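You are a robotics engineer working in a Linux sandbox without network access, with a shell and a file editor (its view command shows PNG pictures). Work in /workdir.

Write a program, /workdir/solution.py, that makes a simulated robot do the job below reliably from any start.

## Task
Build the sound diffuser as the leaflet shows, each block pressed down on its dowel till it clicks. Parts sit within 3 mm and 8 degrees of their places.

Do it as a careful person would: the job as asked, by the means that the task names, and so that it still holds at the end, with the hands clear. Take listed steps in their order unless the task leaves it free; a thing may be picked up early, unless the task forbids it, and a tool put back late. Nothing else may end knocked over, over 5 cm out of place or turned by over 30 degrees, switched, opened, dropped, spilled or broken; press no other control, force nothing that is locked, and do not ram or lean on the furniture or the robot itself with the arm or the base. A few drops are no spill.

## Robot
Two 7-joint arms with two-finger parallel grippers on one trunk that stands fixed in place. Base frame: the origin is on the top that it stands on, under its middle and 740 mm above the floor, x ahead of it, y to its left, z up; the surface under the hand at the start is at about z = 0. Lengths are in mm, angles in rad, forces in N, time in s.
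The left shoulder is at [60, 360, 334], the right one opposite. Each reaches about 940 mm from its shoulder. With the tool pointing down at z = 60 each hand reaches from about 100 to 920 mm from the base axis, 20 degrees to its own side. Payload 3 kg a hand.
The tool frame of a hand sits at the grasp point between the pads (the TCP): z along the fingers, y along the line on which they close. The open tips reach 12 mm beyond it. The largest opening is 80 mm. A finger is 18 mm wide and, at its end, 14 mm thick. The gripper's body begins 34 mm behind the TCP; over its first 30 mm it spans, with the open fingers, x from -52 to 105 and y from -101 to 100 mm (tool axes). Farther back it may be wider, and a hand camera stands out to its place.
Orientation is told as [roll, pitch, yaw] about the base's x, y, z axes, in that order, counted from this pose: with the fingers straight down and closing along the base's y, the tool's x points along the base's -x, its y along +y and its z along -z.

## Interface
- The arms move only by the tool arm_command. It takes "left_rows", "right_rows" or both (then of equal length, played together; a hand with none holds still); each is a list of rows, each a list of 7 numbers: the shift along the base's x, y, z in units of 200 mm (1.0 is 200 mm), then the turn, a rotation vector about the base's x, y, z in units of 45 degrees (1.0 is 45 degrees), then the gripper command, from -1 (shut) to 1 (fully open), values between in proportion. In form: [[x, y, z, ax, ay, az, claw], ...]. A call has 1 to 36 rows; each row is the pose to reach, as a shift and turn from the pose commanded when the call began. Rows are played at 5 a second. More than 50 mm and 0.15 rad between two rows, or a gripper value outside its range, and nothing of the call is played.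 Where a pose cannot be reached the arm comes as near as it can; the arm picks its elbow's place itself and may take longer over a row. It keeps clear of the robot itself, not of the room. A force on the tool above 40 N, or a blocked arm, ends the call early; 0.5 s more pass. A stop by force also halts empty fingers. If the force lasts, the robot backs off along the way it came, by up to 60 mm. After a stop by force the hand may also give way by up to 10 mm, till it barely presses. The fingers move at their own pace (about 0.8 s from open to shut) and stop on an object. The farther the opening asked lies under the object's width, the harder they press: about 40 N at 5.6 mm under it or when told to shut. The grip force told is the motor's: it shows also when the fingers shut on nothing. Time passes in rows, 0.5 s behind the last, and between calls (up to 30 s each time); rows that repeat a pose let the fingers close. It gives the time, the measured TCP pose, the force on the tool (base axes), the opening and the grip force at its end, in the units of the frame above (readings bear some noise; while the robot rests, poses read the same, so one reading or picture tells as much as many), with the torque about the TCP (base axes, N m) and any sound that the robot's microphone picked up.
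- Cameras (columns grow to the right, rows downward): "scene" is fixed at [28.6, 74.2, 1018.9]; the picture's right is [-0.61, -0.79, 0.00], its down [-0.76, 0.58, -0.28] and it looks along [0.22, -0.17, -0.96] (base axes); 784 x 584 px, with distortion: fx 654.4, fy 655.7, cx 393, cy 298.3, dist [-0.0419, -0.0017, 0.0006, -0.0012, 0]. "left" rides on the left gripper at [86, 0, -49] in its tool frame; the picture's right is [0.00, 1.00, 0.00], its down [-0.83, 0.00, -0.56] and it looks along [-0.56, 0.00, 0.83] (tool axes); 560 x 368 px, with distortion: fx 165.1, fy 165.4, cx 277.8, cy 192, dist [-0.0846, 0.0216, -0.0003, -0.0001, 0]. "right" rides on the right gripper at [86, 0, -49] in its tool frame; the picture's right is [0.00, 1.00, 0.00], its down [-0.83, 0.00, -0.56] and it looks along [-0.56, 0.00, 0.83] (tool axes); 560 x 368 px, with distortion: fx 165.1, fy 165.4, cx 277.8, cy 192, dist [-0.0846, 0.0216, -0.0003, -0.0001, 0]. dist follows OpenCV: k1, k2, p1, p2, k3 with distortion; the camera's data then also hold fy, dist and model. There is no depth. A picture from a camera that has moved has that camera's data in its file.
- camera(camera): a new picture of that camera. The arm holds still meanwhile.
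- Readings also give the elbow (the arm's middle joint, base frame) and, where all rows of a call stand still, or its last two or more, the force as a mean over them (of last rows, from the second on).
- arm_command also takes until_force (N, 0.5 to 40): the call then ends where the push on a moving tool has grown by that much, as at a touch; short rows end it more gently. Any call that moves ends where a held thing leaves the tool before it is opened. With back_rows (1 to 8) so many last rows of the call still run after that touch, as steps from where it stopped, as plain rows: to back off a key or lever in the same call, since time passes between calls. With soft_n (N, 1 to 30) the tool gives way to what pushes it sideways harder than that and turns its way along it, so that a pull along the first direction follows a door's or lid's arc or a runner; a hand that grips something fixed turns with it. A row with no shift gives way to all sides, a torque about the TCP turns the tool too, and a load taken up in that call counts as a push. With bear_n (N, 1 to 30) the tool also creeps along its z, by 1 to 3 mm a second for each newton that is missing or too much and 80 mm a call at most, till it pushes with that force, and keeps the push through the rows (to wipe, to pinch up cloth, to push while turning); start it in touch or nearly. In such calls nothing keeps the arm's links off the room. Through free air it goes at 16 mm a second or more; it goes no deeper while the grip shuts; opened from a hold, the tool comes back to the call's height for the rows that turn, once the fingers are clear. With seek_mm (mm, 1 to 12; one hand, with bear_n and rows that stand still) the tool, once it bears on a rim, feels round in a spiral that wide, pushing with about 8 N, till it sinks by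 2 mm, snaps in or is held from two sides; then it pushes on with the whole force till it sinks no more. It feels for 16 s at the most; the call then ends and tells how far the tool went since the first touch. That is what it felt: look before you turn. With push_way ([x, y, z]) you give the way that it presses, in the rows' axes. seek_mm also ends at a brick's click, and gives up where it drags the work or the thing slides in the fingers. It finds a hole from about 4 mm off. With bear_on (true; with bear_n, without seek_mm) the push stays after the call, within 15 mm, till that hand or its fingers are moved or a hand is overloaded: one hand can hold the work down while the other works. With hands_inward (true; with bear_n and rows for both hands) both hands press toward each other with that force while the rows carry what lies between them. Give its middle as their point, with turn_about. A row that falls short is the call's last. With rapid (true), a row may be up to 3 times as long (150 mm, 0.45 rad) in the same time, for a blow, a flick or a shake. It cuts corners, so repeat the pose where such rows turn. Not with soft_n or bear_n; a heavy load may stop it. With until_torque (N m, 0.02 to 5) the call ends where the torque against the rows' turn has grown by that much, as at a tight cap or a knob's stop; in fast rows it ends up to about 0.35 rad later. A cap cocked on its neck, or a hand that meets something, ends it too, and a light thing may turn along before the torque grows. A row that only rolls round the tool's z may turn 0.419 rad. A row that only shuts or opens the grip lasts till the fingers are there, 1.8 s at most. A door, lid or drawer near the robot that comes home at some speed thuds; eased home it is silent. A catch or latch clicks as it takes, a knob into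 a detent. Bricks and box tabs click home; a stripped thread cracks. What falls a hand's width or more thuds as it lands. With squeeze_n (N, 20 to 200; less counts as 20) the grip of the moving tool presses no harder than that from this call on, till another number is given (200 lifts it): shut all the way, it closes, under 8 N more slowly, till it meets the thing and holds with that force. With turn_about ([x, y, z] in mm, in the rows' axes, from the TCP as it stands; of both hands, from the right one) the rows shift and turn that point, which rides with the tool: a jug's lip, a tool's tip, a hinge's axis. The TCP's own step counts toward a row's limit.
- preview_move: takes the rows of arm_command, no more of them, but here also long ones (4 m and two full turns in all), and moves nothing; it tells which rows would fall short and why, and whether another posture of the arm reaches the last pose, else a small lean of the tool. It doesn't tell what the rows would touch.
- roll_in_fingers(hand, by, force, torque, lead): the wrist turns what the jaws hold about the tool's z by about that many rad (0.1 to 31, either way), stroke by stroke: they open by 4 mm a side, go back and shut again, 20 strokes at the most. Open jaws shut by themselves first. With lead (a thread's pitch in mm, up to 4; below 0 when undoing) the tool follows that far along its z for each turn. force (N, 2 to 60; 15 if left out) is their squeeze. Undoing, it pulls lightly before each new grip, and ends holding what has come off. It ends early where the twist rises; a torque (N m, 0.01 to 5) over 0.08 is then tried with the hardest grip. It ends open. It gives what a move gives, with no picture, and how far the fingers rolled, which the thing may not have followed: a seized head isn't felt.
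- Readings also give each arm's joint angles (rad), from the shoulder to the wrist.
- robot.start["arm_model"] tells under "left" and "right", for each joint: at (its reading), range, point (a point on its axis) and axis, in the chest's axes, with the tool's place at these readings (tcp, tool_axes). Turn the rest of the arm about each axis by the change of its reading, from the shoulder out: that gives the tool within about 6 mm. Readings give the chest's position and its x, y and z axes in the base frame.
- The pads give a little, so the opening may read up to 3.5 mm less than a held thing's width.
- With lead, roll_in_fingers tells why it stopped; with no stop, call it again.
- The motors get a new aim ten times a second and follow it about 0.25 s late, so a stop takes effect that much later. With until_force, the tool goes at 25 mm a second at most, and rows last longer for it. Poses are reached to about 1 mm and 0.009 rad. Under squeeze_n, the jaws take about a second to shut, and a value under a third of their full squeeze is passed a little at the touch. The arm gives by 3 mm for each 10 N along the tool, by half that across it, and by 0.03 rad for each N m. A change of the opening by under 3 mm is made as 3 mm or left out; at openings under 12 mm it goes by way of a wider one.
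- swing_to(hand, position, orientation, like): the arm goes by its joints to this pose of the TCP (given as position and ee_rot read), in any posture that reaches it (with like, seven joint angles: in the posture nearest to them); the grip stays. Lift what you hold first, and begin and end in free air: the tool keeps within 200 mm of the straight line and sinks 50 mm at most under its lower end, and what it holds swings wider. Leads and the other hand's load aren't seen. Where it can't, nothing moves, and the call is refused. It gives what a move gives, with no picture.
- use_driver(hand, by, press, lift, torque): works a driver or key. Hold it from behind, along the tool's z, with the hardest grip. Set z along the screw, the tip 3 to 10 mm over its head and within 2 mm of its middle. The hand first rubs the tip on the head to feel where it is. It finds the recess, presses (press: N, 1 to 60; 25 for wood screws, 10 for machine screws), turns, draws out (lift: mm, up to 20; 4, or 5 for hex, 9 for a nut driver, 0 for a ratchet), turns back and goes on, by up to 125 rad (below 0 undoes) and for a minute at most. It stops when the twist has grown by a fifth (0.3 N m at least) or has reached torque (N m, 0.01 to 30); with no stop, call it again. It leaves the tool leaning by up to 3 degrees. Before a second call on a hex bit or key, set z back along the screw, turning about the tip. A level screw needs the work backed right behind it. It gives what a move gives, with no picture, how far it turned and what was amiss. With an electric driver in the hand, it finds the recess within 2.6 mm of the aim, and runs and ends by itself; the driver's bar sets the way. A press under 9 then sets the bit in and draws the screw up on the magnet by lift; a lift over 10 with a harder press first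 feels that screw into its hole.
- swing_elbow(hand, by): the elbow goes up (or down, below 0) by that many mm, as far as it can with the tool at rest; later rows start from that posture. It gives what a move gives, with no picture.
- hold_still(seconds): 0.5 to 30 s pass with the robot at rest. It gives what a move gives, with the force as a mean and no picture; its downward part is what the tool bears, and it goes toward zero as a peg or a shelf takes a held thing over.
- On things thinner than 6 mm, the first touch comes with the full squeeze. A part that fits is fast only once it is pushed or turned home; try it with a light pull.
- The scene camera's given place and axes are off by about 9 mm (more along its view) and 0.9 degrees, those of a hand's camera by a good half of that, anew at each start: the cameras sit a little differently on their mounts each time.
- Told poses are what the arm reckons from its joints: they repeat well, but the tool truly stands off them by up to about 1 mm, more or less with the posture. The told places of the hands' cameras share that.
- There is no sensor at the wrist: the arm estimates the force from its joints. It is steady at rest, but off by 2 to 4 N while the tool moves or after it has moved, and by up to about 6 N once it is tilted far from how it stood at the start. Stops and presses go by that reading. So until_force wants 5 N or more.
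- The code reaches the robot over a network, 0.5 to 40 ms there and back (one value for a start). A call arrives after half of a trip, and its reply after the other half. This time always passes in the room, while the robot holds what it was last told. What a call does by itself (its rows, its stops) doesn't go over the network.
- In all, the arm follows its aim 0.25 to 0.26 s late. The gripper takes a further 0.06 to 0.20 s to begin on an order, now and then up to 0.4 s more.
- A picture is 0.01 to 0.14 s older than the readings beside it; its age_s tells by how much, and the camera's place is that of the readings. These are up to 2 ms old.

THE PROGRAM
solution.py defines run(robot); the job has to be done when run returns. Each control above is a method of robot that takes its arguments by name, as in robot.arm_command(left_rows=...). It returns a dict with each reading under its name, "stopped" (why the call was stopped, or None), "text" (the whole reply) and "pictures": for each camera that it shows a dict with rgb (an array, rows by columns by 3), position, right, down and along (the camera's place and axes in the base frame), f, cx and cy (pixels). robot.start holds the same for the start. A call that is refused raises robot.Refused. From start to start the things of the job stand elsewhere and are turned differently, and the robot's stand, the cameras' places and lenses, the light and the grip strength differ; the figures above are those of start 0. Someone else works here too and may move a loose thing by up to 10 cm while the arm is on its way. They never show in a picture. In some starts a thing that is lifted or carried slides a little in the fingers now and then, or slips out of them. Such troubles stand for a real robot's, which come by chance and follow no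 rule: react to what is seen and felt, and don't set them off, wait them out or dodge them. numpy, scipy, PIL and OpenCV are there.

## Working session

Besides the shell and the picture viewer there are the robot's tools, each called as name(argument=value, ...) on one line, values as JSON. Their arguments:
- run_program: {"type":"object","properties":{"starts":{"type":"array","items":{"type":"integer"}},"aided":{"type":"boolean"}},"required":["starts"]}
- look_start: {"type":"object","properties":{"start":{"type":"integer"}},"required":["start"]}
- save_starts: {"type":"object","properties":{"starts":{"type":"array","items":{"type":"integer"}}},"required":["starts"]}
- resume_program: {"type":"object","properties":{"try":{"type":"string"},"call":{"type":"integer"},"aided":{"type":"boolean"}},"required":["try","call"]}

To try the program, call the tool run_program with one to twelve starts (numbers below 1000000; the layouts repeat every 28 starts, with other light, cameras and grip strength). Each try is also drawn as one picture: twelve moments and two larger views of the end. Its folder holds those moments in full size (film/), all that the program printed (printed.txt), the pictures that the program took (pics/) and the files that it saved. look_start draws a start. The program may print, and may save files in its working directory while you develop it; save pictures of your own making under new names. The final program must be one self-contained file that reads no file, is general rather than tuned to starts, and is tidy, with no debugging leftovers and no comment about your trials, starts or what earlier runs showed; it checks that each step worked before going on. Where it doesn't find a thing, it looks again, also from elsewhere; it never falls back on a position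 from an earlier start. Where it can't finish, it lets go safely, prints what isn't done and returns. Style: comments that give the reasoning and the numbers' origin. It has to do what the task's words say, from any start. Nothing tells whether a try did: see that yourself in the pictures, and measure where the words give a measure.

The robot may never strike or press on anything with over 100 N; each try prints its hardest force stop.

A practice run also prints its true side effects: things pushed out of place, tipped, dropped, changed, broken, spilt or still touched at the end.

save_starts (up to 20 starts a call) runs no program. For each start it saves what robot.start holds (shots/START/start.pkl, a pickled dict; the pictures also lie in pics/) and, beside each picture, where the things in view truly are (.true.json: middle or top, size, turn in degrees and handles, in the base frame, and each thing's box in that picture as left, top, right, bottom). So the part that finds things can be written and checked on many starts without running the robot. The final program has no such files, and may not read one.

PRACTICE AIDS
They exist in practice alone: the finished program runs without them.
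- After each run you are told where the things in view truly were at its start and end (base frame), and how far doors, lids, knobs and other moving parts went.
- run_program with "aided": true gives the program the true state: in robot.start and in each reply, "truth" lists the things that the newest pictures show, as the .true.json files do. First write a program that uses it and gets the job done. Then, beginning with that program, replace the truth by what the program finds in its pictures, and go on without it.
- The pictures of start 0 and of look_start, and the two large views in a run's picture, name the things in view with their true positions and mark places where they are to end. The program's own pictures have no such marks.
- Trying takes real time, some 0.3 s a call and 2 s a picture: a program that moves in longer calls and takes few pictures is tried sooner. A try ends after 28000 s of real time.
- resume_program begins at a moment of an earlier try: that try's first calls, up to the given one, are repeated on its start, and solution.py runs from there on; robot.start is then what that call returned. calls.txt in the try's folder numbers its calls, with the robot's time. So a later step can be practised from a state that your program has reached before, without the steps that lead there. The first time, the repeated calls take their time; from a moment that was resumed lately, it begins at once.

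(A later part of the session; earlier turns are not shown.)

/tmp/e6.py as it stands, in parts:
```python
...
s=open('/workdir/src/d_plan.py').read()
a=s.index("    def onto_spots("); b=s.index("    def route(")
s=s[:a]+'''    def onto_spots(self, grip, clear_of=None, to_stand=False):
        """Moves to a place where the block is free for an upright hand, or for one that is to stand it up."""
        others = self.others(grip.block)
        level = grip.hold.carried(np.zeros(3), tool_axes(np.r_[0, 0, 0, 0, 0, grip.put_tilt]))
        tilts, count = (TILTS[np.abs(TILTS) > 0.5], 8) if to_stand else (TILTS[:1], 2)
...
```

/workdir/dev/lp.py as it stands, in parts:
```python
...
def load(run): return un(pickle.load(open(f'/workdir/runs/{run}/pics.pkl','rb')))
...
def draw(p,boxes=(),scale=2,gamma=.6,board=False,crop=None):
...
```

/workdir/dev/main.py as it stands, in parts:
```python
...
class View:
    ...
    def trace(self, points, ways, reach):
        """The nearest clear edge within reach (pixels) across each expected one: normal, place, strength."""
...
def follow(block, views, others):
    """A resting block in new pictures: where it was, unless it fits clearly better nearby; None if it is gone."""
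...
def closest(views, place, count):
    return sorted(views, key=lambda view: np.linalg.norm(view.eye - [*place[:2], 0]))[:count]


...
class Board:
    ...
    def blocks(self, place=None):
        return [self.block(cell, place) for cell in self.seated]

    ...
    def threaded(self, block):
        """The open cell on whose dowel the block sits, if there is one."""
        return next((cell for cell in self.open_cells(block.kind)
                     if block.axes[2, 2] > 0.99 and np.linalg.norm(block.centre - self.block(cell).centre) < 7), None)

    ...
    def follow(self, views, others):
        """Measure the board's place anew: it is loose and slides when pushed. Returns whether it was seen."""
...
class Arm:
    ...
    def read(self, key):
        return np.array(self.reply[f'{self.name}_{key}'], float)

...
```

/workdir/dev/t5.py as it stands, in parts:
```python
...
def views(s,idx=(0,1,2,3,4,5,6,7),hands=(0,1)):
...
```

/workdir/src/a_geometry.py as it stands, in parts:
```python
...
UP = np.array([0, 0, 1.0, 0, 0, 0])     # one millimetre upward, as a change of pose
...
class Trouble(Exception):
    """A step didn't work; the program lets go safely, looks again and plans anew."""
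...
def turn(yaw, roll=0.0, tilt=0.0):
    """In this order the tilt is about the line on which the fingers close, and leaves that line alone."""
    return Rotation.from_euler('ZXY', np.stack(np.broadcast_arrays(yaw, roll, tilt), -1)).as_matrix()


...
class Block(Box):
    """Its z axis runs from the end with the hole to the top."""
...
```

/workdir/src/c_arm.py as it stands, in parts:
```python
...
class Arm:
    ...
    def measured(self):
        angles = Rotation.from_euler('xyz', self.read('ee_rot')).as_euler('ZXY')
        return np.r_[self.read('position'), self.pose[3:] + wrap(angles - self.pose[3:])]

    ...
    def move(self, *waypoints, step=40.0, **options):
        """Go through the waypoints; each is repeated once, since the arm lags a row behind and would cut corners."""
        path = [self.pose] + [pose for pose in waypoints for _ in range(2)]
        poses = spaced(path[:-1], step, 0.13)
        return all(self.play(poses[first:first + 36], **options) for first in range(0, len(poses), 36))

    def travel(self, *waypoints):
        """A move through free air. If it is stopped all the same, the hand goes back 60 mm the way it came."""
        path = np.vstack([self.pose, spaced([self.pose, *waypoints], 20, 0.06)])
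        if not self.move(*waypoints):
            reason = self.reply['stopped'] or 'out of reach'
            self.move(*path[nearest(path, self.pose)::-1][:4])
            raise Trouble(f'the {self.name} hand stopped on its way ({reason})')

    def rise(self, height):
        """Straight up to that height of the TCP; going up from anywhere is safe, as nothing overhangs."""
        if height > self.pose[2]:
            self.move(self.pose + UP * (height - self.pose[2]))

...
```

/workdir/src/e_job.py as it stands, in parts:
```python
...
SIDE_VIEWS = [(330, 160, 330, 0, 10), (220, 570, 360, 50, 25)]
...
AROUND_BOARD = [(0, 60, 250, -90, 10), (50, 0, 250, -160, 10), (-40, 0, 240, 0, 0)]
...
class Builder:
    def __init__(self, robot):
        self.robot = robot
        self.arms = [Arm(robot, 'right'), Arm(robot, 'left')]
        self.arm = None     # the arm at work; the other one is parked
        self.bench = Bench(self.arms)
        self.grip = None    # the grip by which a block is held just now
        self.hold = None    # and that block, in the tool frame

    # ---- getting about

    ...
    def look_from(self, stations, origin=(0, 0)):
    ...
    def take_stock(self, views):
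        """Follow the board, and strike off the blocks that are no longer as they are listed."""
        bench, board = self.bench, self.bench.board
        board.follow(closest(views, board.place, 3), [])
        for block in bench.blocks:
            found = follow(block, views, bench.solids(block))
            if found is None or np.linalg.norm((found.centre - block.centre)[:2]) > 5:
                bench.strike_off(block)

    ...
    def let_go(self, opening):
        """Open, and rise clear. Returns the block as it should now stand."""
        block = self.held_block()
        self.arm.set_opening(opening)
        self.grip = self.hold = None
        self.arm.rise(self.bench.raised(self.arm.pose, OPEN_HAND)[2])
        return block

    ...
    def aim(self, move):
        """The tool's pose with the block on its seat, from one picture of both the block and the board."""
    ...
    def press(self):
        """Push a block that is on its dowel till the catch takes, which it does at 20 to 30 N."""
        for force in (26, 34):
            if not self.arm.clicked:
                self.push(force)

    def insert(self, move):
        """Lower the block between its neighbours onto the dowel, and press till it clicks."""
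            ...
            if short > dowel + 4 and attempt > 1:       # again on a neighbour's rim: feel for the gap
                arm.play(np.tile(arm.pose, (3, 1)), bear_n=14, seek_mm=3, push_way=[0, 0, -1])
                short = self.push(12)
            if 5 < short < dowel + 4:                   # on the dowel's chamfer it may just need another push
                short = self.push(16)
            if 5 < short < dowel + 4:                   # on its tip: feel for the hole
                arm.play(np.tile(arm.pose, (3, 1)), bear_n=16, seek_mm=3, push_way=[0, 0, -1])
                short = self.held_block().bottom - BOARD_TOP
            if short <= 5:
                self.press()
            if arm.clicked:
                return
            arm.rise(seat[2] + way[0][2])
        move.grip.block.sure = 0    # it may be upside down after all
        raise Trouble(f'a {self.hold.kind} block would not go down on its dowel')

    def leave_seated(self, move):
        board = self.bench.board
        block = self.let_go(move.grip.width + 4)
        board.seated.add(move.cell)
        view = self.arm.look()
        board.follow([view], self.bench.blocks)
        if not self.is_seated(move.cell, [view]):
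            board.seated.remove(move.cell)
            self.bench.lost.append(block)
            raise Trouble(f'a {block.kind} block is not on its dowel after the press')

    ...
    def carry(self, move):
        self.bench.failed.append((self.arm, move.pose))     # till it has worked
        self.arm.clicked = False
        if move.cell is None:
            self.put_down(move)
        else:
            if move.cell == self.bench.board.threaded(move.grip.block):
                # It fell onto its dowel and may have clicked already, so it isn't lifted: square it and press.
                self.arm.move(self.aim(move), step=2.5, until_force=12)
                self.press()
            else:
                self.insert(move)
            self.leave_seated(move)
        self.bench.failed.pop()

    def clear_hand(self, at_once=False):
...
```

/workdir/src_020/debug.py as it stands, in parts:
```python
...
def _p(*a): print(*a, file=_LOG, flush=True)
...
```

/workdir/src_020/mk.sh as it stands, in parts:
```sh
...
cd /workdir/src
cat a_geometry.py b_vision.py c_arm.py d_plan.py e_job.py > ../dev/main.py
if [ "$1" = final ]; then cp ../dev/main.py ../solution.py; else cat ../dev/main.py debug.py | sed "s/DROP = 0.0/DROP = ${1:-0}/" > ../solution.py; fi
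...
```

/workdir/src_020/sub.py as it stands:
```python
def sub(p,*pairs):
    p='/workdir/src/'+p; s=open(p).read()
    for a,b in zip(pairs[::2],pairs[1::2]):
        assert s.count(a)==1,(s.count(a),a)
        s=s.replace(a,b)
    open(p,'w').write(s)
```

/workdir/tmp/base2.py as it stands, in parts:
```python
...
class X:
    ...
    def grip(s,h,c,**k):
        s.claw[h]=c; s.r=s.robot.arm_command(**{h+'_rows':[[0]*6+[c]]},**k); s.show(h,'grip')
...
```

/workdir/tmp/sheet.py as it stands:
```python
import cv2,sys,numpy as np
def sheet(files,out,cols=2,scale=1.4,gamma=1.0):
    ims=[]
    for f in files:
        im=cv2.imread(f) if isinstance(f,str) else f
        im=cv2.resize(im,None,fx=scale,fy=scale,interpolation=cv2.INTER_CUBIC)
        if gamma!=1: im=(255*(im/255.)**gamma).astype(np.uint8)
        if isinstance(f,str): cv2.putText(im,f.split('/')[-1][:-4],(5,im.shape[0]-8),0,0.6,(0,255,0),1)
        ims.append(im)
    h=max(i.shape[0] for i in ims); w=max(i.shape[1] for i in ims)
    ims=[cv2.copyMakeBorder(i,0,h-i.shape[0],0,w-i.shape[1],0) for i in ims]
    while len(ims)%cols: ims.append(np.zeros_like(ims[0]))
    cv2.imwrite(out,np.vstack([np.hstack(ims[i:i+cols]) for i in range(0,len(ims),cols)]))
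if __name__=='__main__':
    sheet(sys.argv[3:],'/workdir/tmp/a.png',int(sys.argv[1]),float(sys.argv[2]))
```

```bash
cd /workdir; p(){ echo "== $1"; sed -n "$2p" runs/022_start$1/trace.txt | sed 's/  */ /g' | cut -c1-175; }; p 44 505,514; p 52 277,285; p 55 113,126; p 36 549,558; p 45 36,47; for r in 40:333 42:366 43:45 44:351 52:285 55:126; do s=${r%:*}; n=${r#*:}; echo "-- $s"; tail -n +$n runs/022_start$s/trace.txt | grep -m4 "tumbled\| lost" | sed 's/  */ /g' | cut -c1-175; done
```

```text
== 44
 872.5 r 21 [ 85.05 148. 79.05 0. 0. 0.79] {'until_force': 10} err [-0.65 0.1 -0.35 0.17] F [-0.4 -0.4 -2.2] w 37.4 
 pic 99 check_hold
 hold [-22.09 -0. 6.15] pitch 37.35 score 0.89
 873.5 r 2 [ 83.48 148. 79.05 -0. 0. 0.92] err [ 0.12 -0.4 0.45 0.3 ] F [-0.5 -0.9 -1.7] w 37.4 
 876.9 r 17 [ 83.48 148. 38.29 -0. 0. 0.92] {'until_force': 10} err [ 0.42 0.5 12.61 0.3 ] F [-1.8 -0.5 1. ] w 37.4 row 14 (right): the force on the tool changed by as much as
 877.8 r 1 [ 83.48 148. 50.88 -0. 0. 0.92] err [ 0.02 -0.5 0.02 0.3 ] F [-2.4 -0.7 -0.5] w 54.3 
 878.9 r 3 [ 83.48 148. 149.83 -0. 0. 0.92] err [-0.08 -0.1 -0.33 0.11] F [-0.2 -1. -1. ] w 54.3 
 pic 100 put_down
 follow honey [ 83.88 147.46 29.47] d [-8.66 -1.08 -0.19] score 0.57 sure 1.5 
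TROUBLE a honey block is no longer where it was
== 52
 pic 60 check_hold
 hold [-6.53 0.14 21.99] pitch -43.75 score 0.67
 430.0 r 3 [ 78.49 -128.14 71.45 -0. 0. 0.76] err [-0.29 -0.26 0.15 -0.22] F [ 0.3 0.4 -1.7] w 37.6 
 432.8 r 14 [ 78.49 -128.14 37.4 -0. 0. 0.76] {'until_force': 10} err [-0.39 0.64 11.5 -0.16] F [ 1.7 -0.2 -1.4] w 37.6 row 11 (right): the force on the tool changed by as muc
 434.0 r 1 [ 78.49 -128.14 48.88 -0. 0. 0.76] err [-0.39 0.64 -0.08 -0.16] F [ 1.7 -0.4 -2. ] w 53.6 
 435.2 r 3 [ 78.49 -128.14 149.89 -0. 0. 0.76] err [-0.89 0.34 -0.09 -0.1 ] F [ 0.4 0.5 -1.5] w 53.6 
 pic 61 put_down
 follow honey [ 79.41 -127.67 27.86] d [11.79 -0.29 -0.64] score 0.73 sure 1.5 
TROUBLE a honey block is no longer where it was
== 55
 seated 10 True 0.66
MOVE right pale [222.1 127.01 15.61] [212.44 128.33 27.91 3.01 0. 0.26] 54.0 -> 2 [322.9 -60.68 44.8 1.64 0. 0.26] cost 7.2 cpu 49
 194.2 r 13 [212.44 128.33 148.92 3.01 0. 0.26] err [-0.44 -0.03 -0.02 0.01] F [ 1. -1.6 -0.4] w 53.9 
 pic 28 pick
 follow pale [221.32 127.73 15.92] d [-0.78 0.72 0.31] score 0.88 sure 6.2 
 195.0 r 1 [211.66 129.03 148.92 3.01 0. 0.26] err [-0.16 0.67 -0.22 -0.29] F [ 0.7 -0.6 -0.2] w 53.9 
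 199.5 r 20 [211.66 129.03 52.34 3.01 0. 0.26] {'until_force': 10} err [ 0.04 -0.03 -0.14 -0.29] F [ 1.5 -0.1 0.5] w 53.9 
 pic 29 pick
 follow pale [220.54 127.28 15.81] d [-0.78 -0.45 -0.11] score 0.80 sure 6.2 
 200.3 r 1 [210.88 128.56 52.34 3.01 0. 0.26] err [-0.08 -0.26 -0.44 0.13] F [ 3. -1.5 -0.5] w 53.9 
 201.9 r 5 [210.88 128.56 28.11 3.01 0. 0.26] {'until_force': 10} err [ 0.02 -0.06 -0.01 -0.05] F [-0.8 -1.2 -1.1] w 53.9 
 pic 30 pick
 follow pale [222.94 133.53 15.68] d [ 2.4 6.25 -0.13] score 0.49 sure 6.2 
TROUBLE a pale block moved between the fingers
== 36
 865.9 r 1 [ 205.71 -398.62 78.44 0.02 -0. 0.79] err [-0.01 -0.28 0.16 0.16] F [ 1. -1.3 -1.4] w 53.6 
 867.6 r 6 [ 205.71 -398.62 52.04 0.02 -0. 0.79] {'until_force': 10} err [ 0.29 0.02 -0.14 0.16] F [ 0.1 -1.4 -1.6] w 53.6 
 pic 109 pick
 follow honey [ 212.87 -398.38 27.67] d [ 0.21 0.11 -0.32] score 0.74 sure 1.5 
 869.4 r 1 [ 205.71 -398.62 52.04 0.02 -0. 0.79] err [ 0.19 0.02 -0.24 0.05] F [ 0.2 -1.5 -1.3] w 37.7 
 874.9 r 25 [121.98 156.53 184.05 0.52 0. 0.79] err [ 0.22 0.07 -0.15 0.09] F [-0.1 -0.4 -1.3] w 37.7 
 879.3 r 21 [121.98 156.53 79.05 0.52 0. 0.79] {'until_force': 10} err [ 0.82 -0.23 16.55 0.06] F [ 2.2 -0.5 -2.8] w 37.7 ["right hand out of reach, approached as far as the a
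 pic 110 check_hold
 hold [-22.36 0.09 11.77] pitch -44.45 score 0.73
TROUBLE a honey block found no flat place to stand
== 45
 swing right [ 0.63 -0.4 -2.21 1.61 0. 1.3 0. ] [ 0.62 -0.41 -2.19 1.61 -0.01 1.3 0.01] None
MOVE left pale [ 209.68 -249.74 15.29] [ 209.68 -249.74 27.69 -3.09 0. 0. ] 54.0 -> 9 [ 291.6 -135.64 44.9 -3.16 0. -0. ] cost 4.3 cpu 50
 114.4 l 26 [ 209.68 -249.74 147. -3.09 0. 0. ] err [-0.28 -0.66 -0.3 0.02] F [ 0.8 -0.8 -0.7] w 54.0 
 pic 14 pick
 follow pale [ 208.98 -249.19 15.29] d [-0.69 0.55 0. ] score 0.70 sure 5.5 
 115.2 l 1 [ 208.98 -249.19 147. -3.1 0. 0. ] err [-0.28 -0.71 0.3 0.45] F [ 1. -1. -0.6] w 54.0 
 119.7 l 20 [ 208.98 -249.19 49.79 -3.1 0. 0. ] {'until_force': 10} err [-0.48 -0.51 -0.09 0.33] F [ 0.2 1.1 -0.4] w 54.0 
 pic 15 pick
 follow pale [ 210.73 -249.13 15.19] d [ 1.75 0.06 -0.11] score 0.33 sure 5.5 
 120.5 l 1 [ 210.73 -249.13 49.79 -3.08 0. 0. ] err [-0.33 -0.17 0.21 0.3 ] F [-0.4 1.2 -0.9] w 54.0 
 122.0 l 5 [ 210.73 -249.13 27.59 -3.08 0. 0. ] {'until_force': 10} err [ 0.07 -0.27 12.81 0.36] F [-1.4 1.1 -0.7] w 54.0 row 5 (left): F 
TROUBLE the hand met something on its way down to a pale block
-- 40
 lost [('honey', array([ 285., -250., 30.]))]
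 tumbled honey pics 75 n 4 [ 284.73 -250.47 29.56] 130 -> [ 296.06 -344.22 29.4 ] tilt 0 lean 0 score 0.88 7s TRUE d [ 0.94 1.22 -0.4 ] tilt 0
 tumbled honey pics 79 n 8 [ 296.06 -344.22 29.4 ] 45 -> [ 296.5 -344.19 29.72] tilt 0 lean 0 score 0.79 7s TRUE d [ 0.5 1.19 -0.72] tilt 0
-- 42
 lost [('honey', array([ 55., 148., 23.]))]
 tumbled honey pics 83 n 4 [ 55.33 147.62 22.71] 130 -> [105.18 193.1 26.96] tilt 1 lean 1 score 0.79 6s TRUE d [-0.18 0.9 -1.96] tilt 0
 tumbled honey pics 85 n 6 [105.58 192.96 26.97] 45 -> [105.27 193.24 26.45] tilt 1 lean 1 score 0.79 6s TRUE d [-0.27 0.76 -1.45] tilt 0
 lost [('honey', array([ 314., -139., 160.]))]
-- 43
 lost [('pale', array([ 211., -250., 16.]))]
 tumbled pale pics 20 n 4 [ 211.21 -250.08 15.88] 130 -> [ 238.27 -237.95 17.72] tilt 0 lean 0 score 0.50 7s TRUE d [-0.27 -0.05 -1.22] tilt 0
 tumbled pale pics 24 n 8 [ 238.27 -237.95 17.72] 45 -> [ 239.36 -238.33 16.72] tilt 0 lean 0 score 0.59 6s TRUE d [-1.36 0.33 -0.22] tilt 0
 lost [('honey', array([513., 291., 154.]))]
-- 44
 lost [('honey', array([285., 270., 28.]))]
 tumbled honey pics 73 n 4 [284.87 270.47 28.31] 130 -> [205.76 237.34 27.56] tilt 1 lean 1 score 0.70 8s TRUE d [ 0.24 -0.34 1.44] tilt 0
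 tumbled honey pics 77 n 8 [205.76 237.34 27.56] 45 -> [205.82 236.72 29.48] tilt 0 lean 0 score 0.77 7s TRUE d [ 0.18 0.28 -0.48] tilt 0
 lost [('honey', array([ 93., 149., 30.]))]
-- 52
 lost [('honey', array([ 68., -127., 28.]))]
 tumbled honey pics 66 n 4 [ 67.62 -127.38 28.49] 130 -> [ 77.98 -127.74 25.75] tilt 1 lean 1 score 0.78 5s TRUE d [ 0.02 -0.26 -0.75] tilt 0
 tumbled honey pics 69 n 7 [ 77.98 -127.74 25.75] 45 -> [ 78.33 -127.16 25.49] tilt 1 lean 1 score 0.75 5s TRUE d [-0.33 -0.84 -0.49] tilt 0
-- 55
 lost [('pale', array([222., 127., 16.]))]
 tumbled pale pics 35 n 4 [222.1 127.01 15.61] 130 -> [221.85 127.01 16.76] tilt 0 lean 0 score 0.70 8s TRUE d [-0.85 -0.01 -0.26] tilt 0
 tumbled pale pics 39 n 8 [221.85 127.01 16.76] 45 -> [222.24 127.35 16.16] tilt 0 lean 0 score 0.76 6s TRUE d [-1.24 -0.35 0.34] tilt 0
```

```bash
cd /workdir; cp -r src src_022; cd src; cat mk.sh; python - <<'E'
from sub import sub
sub('c_arm.py',
"""            raise Trouble(f'the {self.name} hand stopped on its way ({reason})')
""",
"""            raise Trouble(f'the {self.name} hand stopped on its way ({reason})')
        # Rows count from the robot's own aim, which a stop may leave a few millimetres from the pose kept here.
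        # In free air the reading shows that; half of it is taken over, as the rest may be the joints' friction.
        self.pose = (self.pose + self.measured()) / 2
""")
sub('e_job.py',
"""            if short <= 5:
                self.press()
            if arm.clicked:
                return
            arm.rise(seat[2] + way[0][2])
""",
"""            if short < dowel - 5 or arm.clicked:
                self.press()
                return
            arm.rise(seat[2] + way[0][2])
""",
"""    def leave_seated(self, move):
        board = self.bench.board
        block = self.let_go(move.grip.width + 4)
        board.seated.add(move.cell)
""",
"""    def leave_seated(self, move, clicked):
        board = self.bench.board
        block = self.let_go(move.grip.width + 4)
        if not clicked:
            # Held askew, it jams on its dowel, and pulling it off would lift the loose board. Let go, it rights
            # itself; so it stays there, listed as a loose block, to be taken afresh and pressed again.
            self.bench.blocks.append(Block(block.kind, board.block(move.cell).centre + 2 * UP[:3], turn(board.place[2]), sure=1))
            raise Trouble(f'a {block.kind} block did not click')
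        board.seated.add(move.cell)
""",
"""        else:
            if move.cell == self.bench.board.threaded(move.grip.block):
                # It fell onto its dowel and may have clicked already, so it isn't lifted: square it and press.
                self.arm.move(self.aim(move), step=2.5, until_force=12)
                self.press()
            else:
                self.insert(move)
            self.leave_seated(move)
""",
"""        elif move.cell == self.bench.board.threaded(move.grip.block):
            # It is on its dowel and may have clicked already, as it fell, so it isn't lifted: square it and press.
            self.arm.move(self.aim(move), step=2.5, until_force=12)
            self.press()
            self.leave_seated(move, clicked=True)
        else:
            self.insert(move)
            self.leave_seated(move, self.arm.clicked)
""",
"""        board.follow(closest(views, board.place, 3), [])
        for block in bench.blocks:
""",
"""        if not board.follow(closest(views, board.place, 3), []):
            views += self.look_from(AROUND_BOARD + SIDE_VIEWS[:1], board.place)
            if not board.follow(views[-4:], []):
                raise Trouble('the board is not to be seen')
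        for block in bench.blocks:
""")
E
grep -n "except" e_job.py
```

```text
#!/bin/sh
cd /workdir/src
cat a_geometry.py b_vision.py c_arm.py d_plan.py e_job.py > ../dev/main.py
if [ "$1" = final ]; then cp ../dev/main.py ../solution.py; else cat ../dev/main.py debug.py | sed "s/DROP = 0.0/DROP = ${1:-0}/" > ../solution.py; fi
python -m pyflakes ../dev/main.py 2>/dev/null
python -c "import ast;ast.parse(open('/workdir/solution.py').read())"
488:            except (Trouble, self.robot.Refused) as trouble:
505:            except (Trouble, self.robot.Refused) as trouble:
519:    except (Trouble, robot.Refused) as trouble:
```

```bash
cd /workdir/src; python - <<'E'
from sub import sub
sub('e_job.py',
"""        if not board.follow(closest(views, board.place, 3), []):
            views += self.look_from(AROUND_BOARD + SIDE_VIEWS[:1], board.place)
            if not board.follow(views[-4:], []):
                raise Trouble('the board is not to be seen')
""",
"""        if not (board.follow(closest(views, board.place, 3), [])
                or board.follow(self.look_from(AROUND_BOARD, board.place), [])):
            raise Trouble('the board is not to be seen')
""",
"""            except (Trouble, self.robot.Refused) as trouble:
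                print(f'{trouble}; looking again')
""",
"""            except Exception as trouble:    # a refused call or a fit without a solution is met in the same way
                print(f'{trouble}; looking again')
""",
"""            except (Trouble, self.robot.Refused) as trouble:
                print(trouble)
""",
"""            except Exception as trouble:
                print(trouble)
""",
"""    except (Trouble, robot.Refused) as trouble:
""",
"""    except Exception as trouble:
""")
E
cat >> debug.py <<'E'
_print = print
def print(*a, **k):
    e = _sys.exc_info()[1]
    if e is not None and not isinstance(e, Trouble) and 'file' not in k: _print('EXC', _tb.format_exc(), file=_LOG, flush=True); _print('EXC!')
    _print(*a, **k)
E
./mk.sh; sed -n '/def insert/,/def is_seated/p' e_job.py
```

```text
    def insert(self, move):
        """Lower the block between its neighbours onto the dowel, and press till it clicks."""
        arm, board = self.arm, self.bench.board
        dowel = DOWEL_TOP - BOARD_TOP
        way = [np.r_[0.7 * away, height + past, 0, 0, 0] for height, away in board.rims(move.cell) for past in (5, -3)]
        way += [UP * (dowel + 5), UP * -4]
        arm.travel(*move.way_on)
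        seat = self.aim(move)
        arm.travel(seat + way[0] + UP * (arm.pose[2] - seat[2] - way[0][2]))
        arm.move(seat + way[0] + 3 * UP, step=5, until_force=TOUCH)
        for attempt in range(7):
            # If it didn't go in, the aim is off by more than the picture shows: try round about.
            seat = self.aim(move) + np.r_[0.8 * RING[3 * attempt % 8] * (attempt > 0), 0, 0, 0]
            arm.travel(seat + way[0])
            arm.move(*(seat + offset for offset in way[1:]), step=2.5, until_force=12)
            short = self.held_block().bottom - BOARD_TOP
            if short > dowel + 4 and attempt > 1:       # again on a neighbour's rim: feel for the gap
                arm.play(np.tile(arm.pose, (3, 1)), bear_n=14, seek_mm=3, push_way=[0, 0, -1])
                short = self.push(12)
            if 5 < short < dowel + 4:                   # on the dowel's chamfer it may just need another push
                short = self.push(16)
            if 5 < short < dowel + 4:                   # on its tip: feel for the hole
                arm.play(np.tile(arm.pose, (3, 1)), bear_n=16, seek_mm=3, push_way=[0, 0, -1])
                short = self.held_block().bottom - BOARD_TOP
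            if short < dowel - 5 or arm.clicked:
                self.press()
                return
            arm.rise(seat[2] + way[0][2])
        move.grip.block.sure = 0    # it may be upside down after all
        raise Trouble(f'a {self.hold.kind} block would not go down on its dowel')

    def leave_seated(self, move, clicked):
        board = self.bench.board
        block = self.let_go(move.grip.width + 4)
        if not clicked:
            # Held askew, it jams on its dowel, and pulling it off would lift the loose board. Let go, it rights
            # itself; so it stays there, listed as a loose block, to be taken afresh and pressed again.
            self.bench.blocks.append(Block(block.kind, board.block(move.cell).centre + 2 * UP[:3], turn(board.place[2]), sure=1))
            raise Trouble(f'a {block.kind} block did not click')
        board.seated.add(move.cell)
        view = self.arm.look()
        board.follow([view], self.bench.blocks)
        if not self.is_seated(move.cell, [view]):
            board.seated.remove(move.cell)
            self.bench.lost.append(block)
            raise Trouble(f'a {block.kind} block is not on its dowel after the press')

    def is_seated(self, cell, views):
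```

```bash
cd /workdir/src; python - <<'E'
from sub import sub
sub('e_job.py',
"""    def leave_seated(self, move, clicked):
        board = self.bench.board
        block = self.let_go(move.grip.width + 4)
        if not clicked:
            # Held askew, it jams on its dowel, and pulling it off would lift the loose board. Let go, it rights
            # itself; so it stays there, listed as a loose block, to be taken afresh and pressed again.
            self.bench.blocks.append(Block(block.kind, board.block(move.cell).centre + 2 * UP[:3], turn(board.place[2]), sure=1))
            raise Trouble(f'a {block.kind} block did not click')
""",
"""    def leave_seated(self, move):
        \"\"\"Let go of the pressed block, and count it as seated if it has clicked and is seen in its place.\"\"\"
        board = self.bench.board
        block = self.let_go(move.grip.width + 4)
        # A block that is held askew jams on its dowel, and pulling it off would lift the loose board. Let go, it
        # rights itself, to be taken afresh and pressed again. If it stays silent thrice, it had clicked as it fell.
        if not self.arm.clicked and self.silent.count(move.cell) < 2:
            self.silent.append(move.cell)
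            seat = board.block(move.cell)
            self.bench.blocks.append(Block(seat.kind, seat.centre + 2 * UP[:3], seat.axes, sure=1))
            raise Trouble(f'a {block.kind} block did not click')
""",
"""        elif move.cell == self.bench.board.threaded(move.grip.block):
            # It is on its dowel and may have clicked already, as it fell, so it isn't lifted: square it and press.
            self.arm.move(self.aim(move), step=2.5, until_force=12)
            self.press()
            self.leave_seated(move, clicked=True)
        else:
            self.insert(move)
            self.leave_seated(move, self.arm.clicked)
""",
"""        else:
            if move.cell == self.bench.board.threaded(move.grip.block):
                self.arm.move(self.aim(move), step=2.5, until_force=12)     # it is on its dowel: only square it
            else:
                self.insert(move)
            self.press()
            self.leave_seated(move)
""",
"""            if short < dowel - 5 or arm.clicked:
                self.press()
                return
""",
"""            if short < dowel - 5 or arm.clicked:
                return
""",
'''"""Lower the block between its neighbours onto the dowel, and press till it clicks."""''',
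'''"""Lower the block between its neighbours, till the dowel is at least 5 mm deep in its hole."""''',
"""        self.hold = None    # and that block, in the tool frame
""",
"""        self.hold = None    # and that block, in the tool frame
        self.silent = []    # a cell for each press that gave no click
""")
E
cat >> debug.py <<'E'
_press = Builder.press; MUTE = 0.0; _mr = np.random.default_rng(1)
def _pr(s):
    if not s.arm.clicked and _mr.random() < MUTE: _p('MUTE'); return
    return _press(s)
Builder.press = _pr
E
./mk.sh; sed -i 's/MUTE = 0.0/MUTE = 0.2/' ../solution.py
```

```text
(no output)
```

run_program(starts=[51,57,58], aided=true)

```text
start 51: the program ran to its end; ended at 740 s after 358 calls; force stops 1, the hardest at 40 N; side effects: none; picture: runs/023_start51/film.png
truly, at the start (base frame, mm): diffuser backboard middle [263.0, -52.0, 17.0], turned -91.0 degrees; pale wooden block middle [224.0, 213.0, 17.0], turned 114.0 degrees; pale wooden block middle [210.0, -250.0, 17.0], turned -87.0 degrees; pale wooden block middle [122.0, 151.0, 13.0], turned -173.0 degrees; pale wooden block middle [210.0, -325.0, 17.0], turned -88.0 degrees; honey wooden block middle [210.0, -400.0, 29.0], turned -89.0 degrees; honey wooden block middle [64.0, 93.0, 19.0], turned -94.0 degrees; honey wooden block middle [285.0, -250.0, 29.0], turned -86.0 degrees; honey wooden block middle [285.0, 270.0, 29.0], turned -92.0 degrees; honey wooden block middle [285.0, 195.0, 29.0], turned -92.0 degrees; red wooden block middle [285.0, -325.0, 42.0], turned -86.0 degrees; red wooden block middle [285.0, 120.0, 42.0], turned -93.0 degrees; red wooden block middle [285.0, -400.0, 42.0], turned -89.0 degrees; red wooden block middle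 [360.0, -250.0, 42.0], turned -88.0 degrees; dark wooden block middle [360.0, 270.0, 54.0], turned -94.0 degrees; dark wooden block middle [360.0, -325.0, 54.0], turned -87.0 degrees
truly, at the end (base frame, mm): diffuser backboard middle [320.0, 189.0, 74.0], turned -96.0 degrees; pale wooden block middle [259.0, 287.0, 17.0], turned 113.0 degrees; pale wooden block middle [339.0, 112.0, 49.0], turned -96.0 degrees; pale wooden block middle [523.0, -321.0, 13.0], turned 149.0 degrees; pale wooden block middle [210.0, -325.0, 17.0], turned -88.0 degrees; honey wooden block middle [210.0, -400.0, 29.0], turned -89.0 degrees; honey wooden block middle [64.0, 93.0, 19.0], turned -94.0 degrees; honey wooden block middle [285.0, -250.0, 29.0], turned -86.0 degrees; honey wooden block middle [330.0, 275.0, 29.0], turned -89.0 degrees; honey wooden block middle [330.0, 210.0, 29.0], turned -113.0 degrees; red wooden block middle [285.0, -325.0, 42.0], turned -86.0 degrees; red wooden block middle [286.0, 257.0, 42.0], turned -67.0 degrees; red wooden block middle [285.0, -400.0, 42.0], turned -89.0 degrees; red wooden block middle [360.0, -250.0, 42.0], turned -88.0 degrees; dark wooden block middle [384.0, 294.0, 54.0], turned -100.0 degrees; dark wooden block middle [360.0, -325.0, 54.0], turned -87.0 degrees
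a pale block is not on its dowel after the press; looking again
the board is no longer where it was; looking again
a pale block found no flat place to stand; looking again
a pale block found no flat place to stand; looking again
the board is not to be seen; looking again
the board is not to be seen; looking again
the board is not to be seen; looking again
the board is not to be seen; looking again
the board is not to be seen; looking again
the board is not to be seen; looking again
the board is not to be seen; looking again
the board is not to be seen; looking again
Stopping: the pale blocks could not all be put on.
Not done: honey block in row 1, column 1, dark block in row 1, column 2, pale block in row 1, column 3, red block in row 1, column 4, honey block in row 1, column 5, red block in row 2, column 1, honey block in row 2, column 3, dark block in row 2, column 4, pale block in row 2, column 5, pale block in row 3, column 1, red block in row 3, column 2, dark block in row 3, column 3, red block in row 3, column 5, dark block in row 4, column 1, honey block in row 4, column 2, pale block in row 4, column 3, honey block in row 4, column 4, dark block in row 4, column 5

start 57: the program ran to its end; ended at 1165 s after 717 calls; force stops 0; side effects: none; picture: runs/023_start57/film.png
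truly, at the start (base frame, mm): diffuser backboard middle [274.0, -73.0, 17.0], turned -87.0 degrees; pale wooden block middle [118.0, 175.0, 13.0], turned 30.0 degrees; pale wooden block middle [210.0, -250.0, 17.0], turned -87.0 degrees; pale wooden block middle [197.0, 132.0, 17.0], turned 164.0 degrees; pale wooden block middle [210.0, -325.0, 17.0], turned -88.0 degrees; honey wooden block middle [210.0, -400.0, 29.0], turned -89.0 degrees; honey wooden block middle [41.0, 149.0, 19.0], turned 3.0 degrees; honey wooden block middle [285.0, -250.0, 29.0], turned -86.0 degrees; honey wooden block middle [285.0, 270.0, 29.0], turned -92.0 degrees; honey wooden block middle [285.0, 195.0, 29.0], turned -92.0 degrees; red wooden block middle [285.0, -325.0, 42.0], turned -86.0 degrees; red wooden block middle [285.0, 120.0, 42.0], turned -93.0 degrees; red wooden block middle [285.0, -400.0, 42.0], turned -89.0 degrees; red wooden block middle [360.0, -250.0, 42.0], turned -88.0 degrees; dark wooden block middle [360.0, 270.0, 54.0], turned -94.0 degrees; dark wooden block middle [360.0, -325.0, 54.0], turned -87.0 degrees
truly, at the end (base frame, mm): diffuser backboard middle [267.0, -74.0, 17.0], turned -86.0 degrees; pale wooden block middle [216.0, -77.0, 33.0], turned 3.0 degrees; pale wooden block middle [298.0, -150.0, 33.0], turned -86.0 degrees; pale wooden block middle [250.0, 4.0, 33.0], turned -86.0 degrees; pale wooden block middle [332.0, -69.0, 33.0], turned 4.0 degrees; honey wooden block middle [213.0, -38.0, 45.0], turned 4.0 degrees; honey wooden block middle [337.0, -147.0, 45.0], turned -86.0 degrees; honey wooden block middle [218.0, -116.0, 45.0], turned -86.0 degrees; honey wooden block middle [328.0, 8.0, 45.0], turned -176.0 degrees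; honey wooden block middle [294.0, -72.0, 45.0], turned -87.0 degrees; red wooden block middle [260.0, -152.0, 58.0], turned 94.0 degrees; red wooden block middle [252.0, -35.0, 58.0], turned -176.0 degrees; red wooden block middle [289.0, 6.0, 58.0], turned 4.0 degrees; red wooden block middle [335.0, -108.0, 58.0], turned -87.0 degrees; dark wooden block middle [211.0, 1.0, 70.0], turned -86.0 degrees; dark wooden block middle [296.0, -111.0, 70.0], turned -86.0 degrees
a pale block did not click; looking again
a honey block found no flat place to stand; looking again
a red block did not click; looking again
a dark block did not click; looking again
Done: every block has clicked onto its dowel.

start 58: the program ran to its end; ended at 969 s after 638 calls; force stops 1, the hardest at 40 N; side effects: none; picture: runs/023_start58/film.png
truly, at the start (base frame, mm): diffuser backboard middle [247.0, 39.0, 17.0], turned -90.0 degrees; pale wooden block middle [43.0, 223.0, 13.0], turned 171.0 degrees; pale wooden block middle [210.0, -150.0, 17.0], turned -87.0 degrees; pale wooden block middle [220.0, 299.0, 17.0], turned -116.0 degrees; pale wooden block middle [210.0, -225.0, 17.0], turned -88.0 degrees; honey wooden block middle [210.0, -300.0, 29.0], turned -89.0 degrees; honey wooden block middle [210.0, 220.0, 29.0], turned -94.0 degrees; honey wooden block middle [285.0, -150.0, 29.0], turned -86.0 degrees; honey wooden block middle [285.0, 370.0, 29.0], turned -92.0 degrees; honey wooden block middle [285.0, 295.0, 29.0], turned -92.0 degrees; red wooden block middle [285.0, -225.0, 42.0], turned -86.0 degrees; red wooden block middle [285.0, 220.0, 42.0], turned -93.0 degrees; red wooden block middle [285.0, -300.0, 42.0], turned -89.0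 degrees; red wooden block middle [360.0, -150.0, 42.0], turned -88.0 degrees; dark wooden block middle [360.0, 370.0, 54.0], turned -94.0 degrees; dark wooden block middle [360.0, -225.0, 54.0], turned -87.0 degrees
truly, at the end (base frame, mm): diffuser backboard middle [244.0, 42.0, 17.0], turned -89.0 degrees; pale wooden block middle [230.0, 120.0, 33.0], turned -179.0 degrees; pale wooden block middle [272.0, -35.0, 33.0], turned -89.0 degrees; pale wooden block middle [193.0, 41.0, 33.0], turned -89.0 degrees; pale wooden block middle [310.0, 43.0, 33.0], turned -89.0 degrees; honey wooden block middle [311.0, -35.0, 45.0], turned -89.0 degrees; honey wooden block middle [308.0, 121.0, 45.0], turned -89.0 degrees; honey wooden block middle [193.0, 2.0, 45.0], turned 1.0 degrees; honey wooden block middle [271.0, 43.0, 45.0], turned -89.0 degrees; honey wooden block middle [192.0, 80.0, 45.0], turned -90.0 degrees; red wooden block middle [233.0, -36.0, 58.0], turned -89.0 degrees; red wooden block middle [269.0, 121.0, 58.0], turned -179.0 degrees; red wooden block middle [231.0, 81.0, 58.0], turned -89.0 degrees; red wooden block middle [310.0, 4.0, 58.0], turned -89.0 degrees; dark wooden block middle [232.0, 42.0, 70.0], turned -179.0 degrees; dark wooden block middle [271.0, 4.0, 70.0], turned -89.0 degrees
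a pale block did not click; looking again
a red block did not click; looking again
a dark block did not click; looking again
Done: every block has clicked onto its dowel.
```

```bash
cd /workdir; grep -n "TROUBLE" runs/023_start51/trace.txt | head -4; n=$(grep -n "TROUBLE" runs/023_start51/trace.txt | head -1 | cut -d: -f1); sed -n "$((n-32)),$((n+50))p" runs/023_start51/trace.txt | sed 's/  */ /g' | cut -c1-210
```

```text
119:TROUBLE a pale block is not on its dowel after the press
179:TROUBLE the board is no longer where it was
184:TROUBLE a pale block found no flat place to stand
190:TROUBLE a pale block found no flat place to stand
 pic 22 pick
 follow pale [122.11 153.25 12.54] d [-0.71 1.43 0.15] score 0.76 sure 2.9 
 212.6 r 1 [122.11 153.25 46.89 1.68 0. 0. ] err [ 0.59 -0.45 -0.19 -0.17] F [ 0.1 -1.2 1.8] w 54.0 
 214.1 r 5 [122.11 153.25 24.94 1.68 0. 0. ] {'until_force': 10} err [-0.31 0.15 -0.24 -0.05] F [ 1.2 -1.6 1.2] w 54.0 
 pic 23 pick
 follow pale [122.22 153.41 12.68] d [0.11 0.16 0.14] score 0.73 sure 2.9 
 215.8 r 1 [122.11 153.25 24.94 1.68 0. 0. ] err [-0.21 -0.05 -0.34 -0.05] F [ 1.1 -1.9 0.7] w 37.4 
 218.4 r 10 [248.83 27.81 159.9 1.57 0. -0. ] err [-0.13 -0.81 0. -0.04] F [ 0.4 -2.7 0.7] w 37.4 
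 pic 24 check_hold
 hold [ 0.12 -0.41 11.78] pitch 0.57 score 0.83
 search 15 [263.47 -49.93 -0.58] 0.58 0.1s
 board [263.47 -49.93 -0.58] True 0.1s
 219.3 r 1 [251.36 28.9 159.9 1.56 0. -0.01] err [-0.46 0.1 -0.3 -0.03] F [-0.2 -1.4 0.5] w 37.4 
 223.6 r 19 [251.36 28.9 66.28 1.56 0. -0.01] {'until_force': 10} err [0.04 0.7 0.02 0.09] F [ 1. -0.7 1. ] w 37.4 
 pic 25 check_hold
 hold [ 0.22 -0.56 11.82] pitch 0.90 score 0.85
 search 15 [263.8 -48.86 -0.51] 0.58 0.1s
 board [263.8 -48.86 -0.51] True 0.1s
 224.6 r 1 [251.44 29.99 63.32 1.56 0. -0.02] err [ 0.36 0.51 0.28 -0.09] F [ 1.3 -1.2 0.8] w 37.4 
 226.2 r 10 [251.44 29.99 40.32 1.56 0. -0.02] {'until_force': 12} err [ 0.26 0.01 14.88 -0.09] F [ 0.8 -0.5 0.2] w 37.4 row 5 (right): the force on the tool changed by as much as was asked; the 
 228.1 r 10 [251.56 30.15 30.32 1.56 0. -0.02] {'until_force': 16} err [ 0.24 0.15 15.28 0.05] F [ 1.1 -1.5 6.2] w 37.4 row 7 (right): the force on the tool changed by as much as was asked; the 
 230.1 r 7 [251.56 30.15 30.38 1.56 0. -0.02] {'until_force': 26} err [-0.36 1.25 9.22 0.4 ] F [-0.9 -1.3 3.5] w 37.4 row 7 (right): the force on the tool passed its limit at 40 N (the reading ['heard: snap']
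 pic 26 _let
 search 15 [263.67 -48.61 -0.4 ] 0.59 0.1s
 BIAS right pale tilt -0.02 kin [-1.93 0.02 4.72] pic [-1.22 0.08 5.01] 0.23
 232.3 r 1 [251.2 31.4 39.6 1.57 0. -0.02] err [0.3 0. 0.2 0. ] F [ 0.3 -1. 1. ] w 41.8 
 233.4 r 3 [251.2 31.4 147.44 1.57 0. -0.02] err [ 1. -0.3 -0.14 -0.07] F [ 0.3 -0.4 -0.3] w 42.5 ['heard: thud']
 pic 27 leave_seated
 search 15 [260.47 -64.15 -0.44] 0.24 0.1s
 search 105 [260.8 -26.52 -1.07] 0.27 9.5s
 board [263.8 -48.86 -0.51] False 9.5s
 seated 10 False 0.15
TROUBLE a pale block is not on its dowel after the press
 243.6 r 2 [251.2 31.4 205. 1.57 0. -0.02] err [-0.3 0.2 0.3 -0.07] F [-0.4 1.1 -0.6] w 42.5 
 247.6 r 15 [ 397.23 -330. 309.25 0. 0. 0.44] err [-0.03 -0.5 0.25 -0.17] F [-0.1 -0.8 0.9] w 79.9 
 pic 28 look_from_any
 251.1 r 11 [347.23 0. 339.25 0. 0. 0.44] err [ 1.17 -0.3 -0.35 0.01] F [-0.9 -1.5 2. ] w 79.9 
 pic 29 look_from_any
 254.7 r 11 [322.03 185.47 304.54 1.05 0. 0.35] err [ 0.27 -0.37 0.46 0.15] F [-0.6 -0.5 -0.8] w 79.9 
 pic 30 look_from_any
 256.7 r 7 [170. 136.18 276.81 1.57 0. 0.17] err [ 0. 0.02 -0.31 0.22] F [-0.5 0.3 0.8] w 79.9 
 pic 31 look_from_any
 search 15 [262.47 -64.98 -0.95] 0.32 0.2s
 search 105 [262.82 -26.36 -0.57] 0.46 11.7s
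 board [262.82 -26.36 -0.57] True 11.9s
 follow dark [ 360.41 -326.01 53.43] d [-0.14 -0.18 0.03] score 0.76 sure 3.2 
 follow dark [ 360.92 -401.29 52.87] d [ 0.07 -0.33 -0.22] score 0.81 sure 2.0 
 follow dark [360.97 120.08 52.65] d [ 0.04 0.31 -0.26] score 0.72 sure 6.4 
 follow dark [361.34 195.05 52.77] d [ 0.44 0.58 -0.96] score 0.71 sure 4.1 
 follow dark [361.63 270.2 52.71] d [ 0.44 0.97 -0.85] score 0.67 sure 2.5 
 follow red [ 285.48 -325.94 41.2 ] d [ 0.11 -0.34 -0.01] score 0.80 sure 3.0 
 follow red [ 360.29 -250.73 41.58] d [0. 0.01 0.33] score 0.79 sure 4.7 
 follow red [285.85 120.36 40.12] d [-0.3 0.47 -0.07] score 0.73 sure 8.6 
 follow red [ 285.15 -401.81 40.63] d [-0.29 -0.84 -0.4 ] score 0.76 sure 1.5 
 follow honey [ 285.67 -250.41 29.76] d [-0.25 -0.1 0.15] score 0.69 sure 3.8 
 follow honey [285.85 195. 28.29] d [-0.29 0.42 -0.25] score 0.77 sure 5.4 
 follow honey [ 209.71 -401.36 28.59] d [-0.16 -0.76 0.06] score 0.75 sure 1.5 
 follow honey [64.11 93.22 18.76] d [-0.66 0.69 -1.45] score 0.82 sure 1.1 
 follow honey [286.17 270.44 28.06] d [-0.16 0.57 -0.34] score 0.78 sure 3.3 
 follow pale [ 210.14 -326.26 16.24] d [-1.03 -0.72 -0.21] score 0.74 sure 3.5 
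 follow pale [224.7 212.89 15.91] d [-0.16 0.2 -0.3 ] score 0.81 sure 4.7 
 lost [('pale', array([252., 31., 28.]))]
 tumbled pale pics 32 n 4 [251.7 31.4 27.78] 130 -> [250.3 51.75 40.58] tilt 4 lean 4 score 0.72 7s TRUE d [-0.3 0.25 0.92] tilt 3
 280.9 r 9 [390.3 108.69 179.62 1.57 0. 0.44] err [ 0.4 0.01 -0.42 -0.26] F [-1.3 -0.8 -0.9] w 79.9 
 pic 32 look_from_any
 283.1 r 7 [278.76 241.06 249.62 1.05 0. 0.44] err [-0.86 -0.06 0.48 -0.12] F [ 0.1 -1.7 0.6] w 79.9 
 pic 33 look_from_any
 286.3 r 7 [153.3 126.23 211.58 1.05 0. 0. ] err [-0.9 -0.03 -0.78 0.1 ] F [ 0.2 -0.8 0.6] w 79.9 
 pic 34 look_from_any
 288.4 r 7 [250.3 -2.25 211.58 1.57 0. 0. ] err [-0.3 -0.45 0.52 0.3 ] F [-0.6 -0.1 0.4] w 79.9 
 pic 35 look_from_any
 tumbled pale pics 36 n 8 [250.3 51.75 40.58] 45 -> [250.05 51.65 41.84] tilt 0 lean 0 score 0.68 5s TRUE d [-0.05 0.35 -0.34] tilt 3
STOCK [0, 0, 0, 0] 8 16s d(360,-325,53)0.64/3.2 d(360,-400,53)0.54/2.0 d(360,119,52)0.54/6.4 d(360,194,53)0.54/4.1 d(361,269,53)0.52/2.5 r(285,-325,41)0.72/3.0 r(360,-250,41)0.71/4.7 r(286,119,40)0.62/8.6 r(285
MOVE right pale [250.05 51.65 41.84] [250.05 51.65 54.24 1.56 -0. -0. ] 54.0 -> 10 [251.09 51.76 44.9 1.56 0. -0. ] cost 3.2 cpu 128
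 298.0 r 5 [250.05 51.65 147. 1.56 -0. -0. ] err [ 0.05 0.95 -0.4 0.02] F [-1.5 0. 0.6] w 54.0 
 pic 36 pick
 follow pale [250.98 53.58 41.32] d [ 0.94 1.92 -0.52] score 0.68 sure 5.9 
 298.8 r 1 [250.98 53.58 146.8 1.56 -0. -0. ] err [-0.08 0.02 -0.4 -0.02] F [-1.6 -0.4 0.6] w 54.0 
 302.3 r 15 [250.98 53.58 75.83 1.56 -0. -0. ] {'until_force': 10} err [ 0.22 -0.18 -0.23 -0.02] F [ 1.1 -1.4 0.6] w 54.0 
 pic 37 pick
 follow pale [250.18 53.18 41.53] d [-0.81 -0.4 0.2 ] score 0.66 sure 5.9 
 303.1 r 1 [250.17 53.18 75.83 1.57 -0. -0. ] err [-0.07 0.32 -0.03 -0.04] F [ 1.2 -1.5 0.1] w 54.0 
 304.6 r 5 [250.18 53.18 53.93 1.57 -0. -0. ] {'until_force': 10} err [-0.08 0.02 0.17 -0.1 ] F [ 1.1 -1.6 0.5] w 54.0 
```

```bash
cd /workdir/dev; cat > t1.py <<'E'
from lp import *
P=load('023_start51')
ims=[draw(P[k],scale=2,crop=(120,60,440,368)) for k in (25,26,27)]
cv2.imwrite('/workdir/tmp/a.png',np.hstack(ims))
for k in (25,26,27,28,29,30):
    print(k,P[k]['pose'],[ (t['centre'],t.get('tilt'),t['foot_top_z']) for t in P[k]['truth'] if 'backboard' in t['name']])
E
python t1.py; cd ..; python - <<'E'
import glob,re,numpy as np
for f in sorted(glob.glob('runs/02[0-3]*/trace.txt')):
    z={}
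    for l in open(f):
        m=re.match(r"  BIAS \w+ (\w+) tilt \S+ kin \[([^\]]*)\]",l)
        if m: z.setdefault(m[1],[]).append(float(m[2].split()[2]))
    print(f[5:-10],' | '.join(k[0]+' '+' '.join('%.0f'%x for x in v) for k,v in z.items()), 'thud' , open(f).read().count('thud'))
E
```

```text
25 [251.4   29.6   66.3    1.56   0.    -0.01] [([263.0, -50.0, 17.0], 0, [0.0, 33.0])]
26 [251.2   31.4   39.6    1.57   0.    -0.02] [([263.0, -49.0, 17.0], 0, [0.0, 33.0])]
27 [252.2   31.1  147.3    1.57  -0.    -0.02] [([262.0, -25.0, 21.0], 3, [-1.0, 43.0])]
28 [ 397.2  -330.5   309.5    -0.      0.      0.43] [([262.0, -25.0, 21.0], 3, [-1.0, 43.0])]
29 [348.4   -0.3  338.9    0.    -0.     0.43] [([262.0, -25.0, 21.0], 3, [-1.0, 43.0])]
30 [322.3  185.1  305.     1.05  -0.01   0.35] [([262.0, -25.0, 21.0], 3, [-1.0, 43.0])]
020_start10 p -0 0 thud 0
020_start22 p -1 0 -1 -0 | h -1 -0 0 -0 -0 | r 0 -0 -1 -0 | d -1 -0 0 2 -0 thud 0
020_start25 p -1 -0 -0 thud 0
020_start6 p -1 -1 -1 -1 | h -0 1 -1 -1 -1 | r -0 -0 -1 -1 | d -1 -0 -1 -0 -1 thud 0
020_start8 p 0 thud 0
020_start9 p -0 -0 0 -0 | h -0 -0 -1 0 -0 | r -0 -0 -1 -0 | d -0 -0 -1 -0 -1 thud 0
021_start25 p 0 -0 1 -1 | h -1 -0 -0 3 -1 | r -1 2 1 1 | d 1 0 -0 0 -1 thud 0
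021_start6 p -0 -1 -1 -1 | h -0 1 1 0 1 | r 1 2 2 2 | d 1 1 2 3 1 thud 0
022_start36 p -1 0 2 -0 | h -0 -1 4 -0 0 | r 0 0 0 -0 | d 0 3 -0 -0 0 thud 0
022_start40 p -1 3 3 2 | h -1 -0 5 -1 -1 | r -0 -1 1 -1 | d -1 -1 -1 -1 0 thud 0
022_start42 p -1 0 0 -1 | h -1 0 0 -0 0 | r -0 -1 -1 -1 | d -0 -0 -1 -0 -1 thud 0
022_start43 p 2 0 2 3 | h 2 1 0 3 2 | r 3 1 2 0 | d 2 -5 2 2 2 thud 0
022_start44 p -1 -1 -1 -1 | h -1 -1 -0 -1 -1 | r -0 -1 -1 -0 | d 0 1 0 0 -0 thud 0
022_start45 p 3 4 -0 -0 | h 0 0 -1 0 0 | r 4 -0 2 -1 | d -1 -0 0 -1 -1 thud 0
022_start46 p -1 -1 -0 -1 | h -1 -1 -0 0 0 | r -0 -1 -0 -1 | d -0 0 -0 -0 -1 thud 0
022_start48 p -1 -1 -0 -1 | h -1 -1 -1 -0 -0 | r -0 -0 -5 -0 | d -1 1 1 2 0 thud 0
022_start51 p -0 -0 -1 -1 | h -1 0 -1 -1 -1 | r -1 -1 -0 1 | d 1 1 1 1 thud 0
022_start52 p -2 -0 -0 1 | h -1 -1 4 -0 -1 | r -1 -1 -0 -1 | d 1 0 -0 -0 -1 thud 0
022_start54 p -1 0 -1 2 | h -1 -1 -0 3 -1 | r -1 -1 -1 -0 | d -1 0 -0 -1 -1 thud 0
022_start55 p 0 4 3 -0 | h -0 -1 -0 -1 -0 | r 0 2 1 3 | d -1 -1 -2 0 -0 thud 0
023_start51 p -0 5 thud 1
023_start57 p -1 3 -1 -1 | h -0 -1 5 -1 -1 | r -0 -0 -1 -0 | d 0 -1 -0 1 -1 thud 0
023_start58 p -1 -1 -0 0 | h -1 -1 0 0 -1 | r -0 -1 -0 -0 | d 1 0 -0 -0 -0 thud 0
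```

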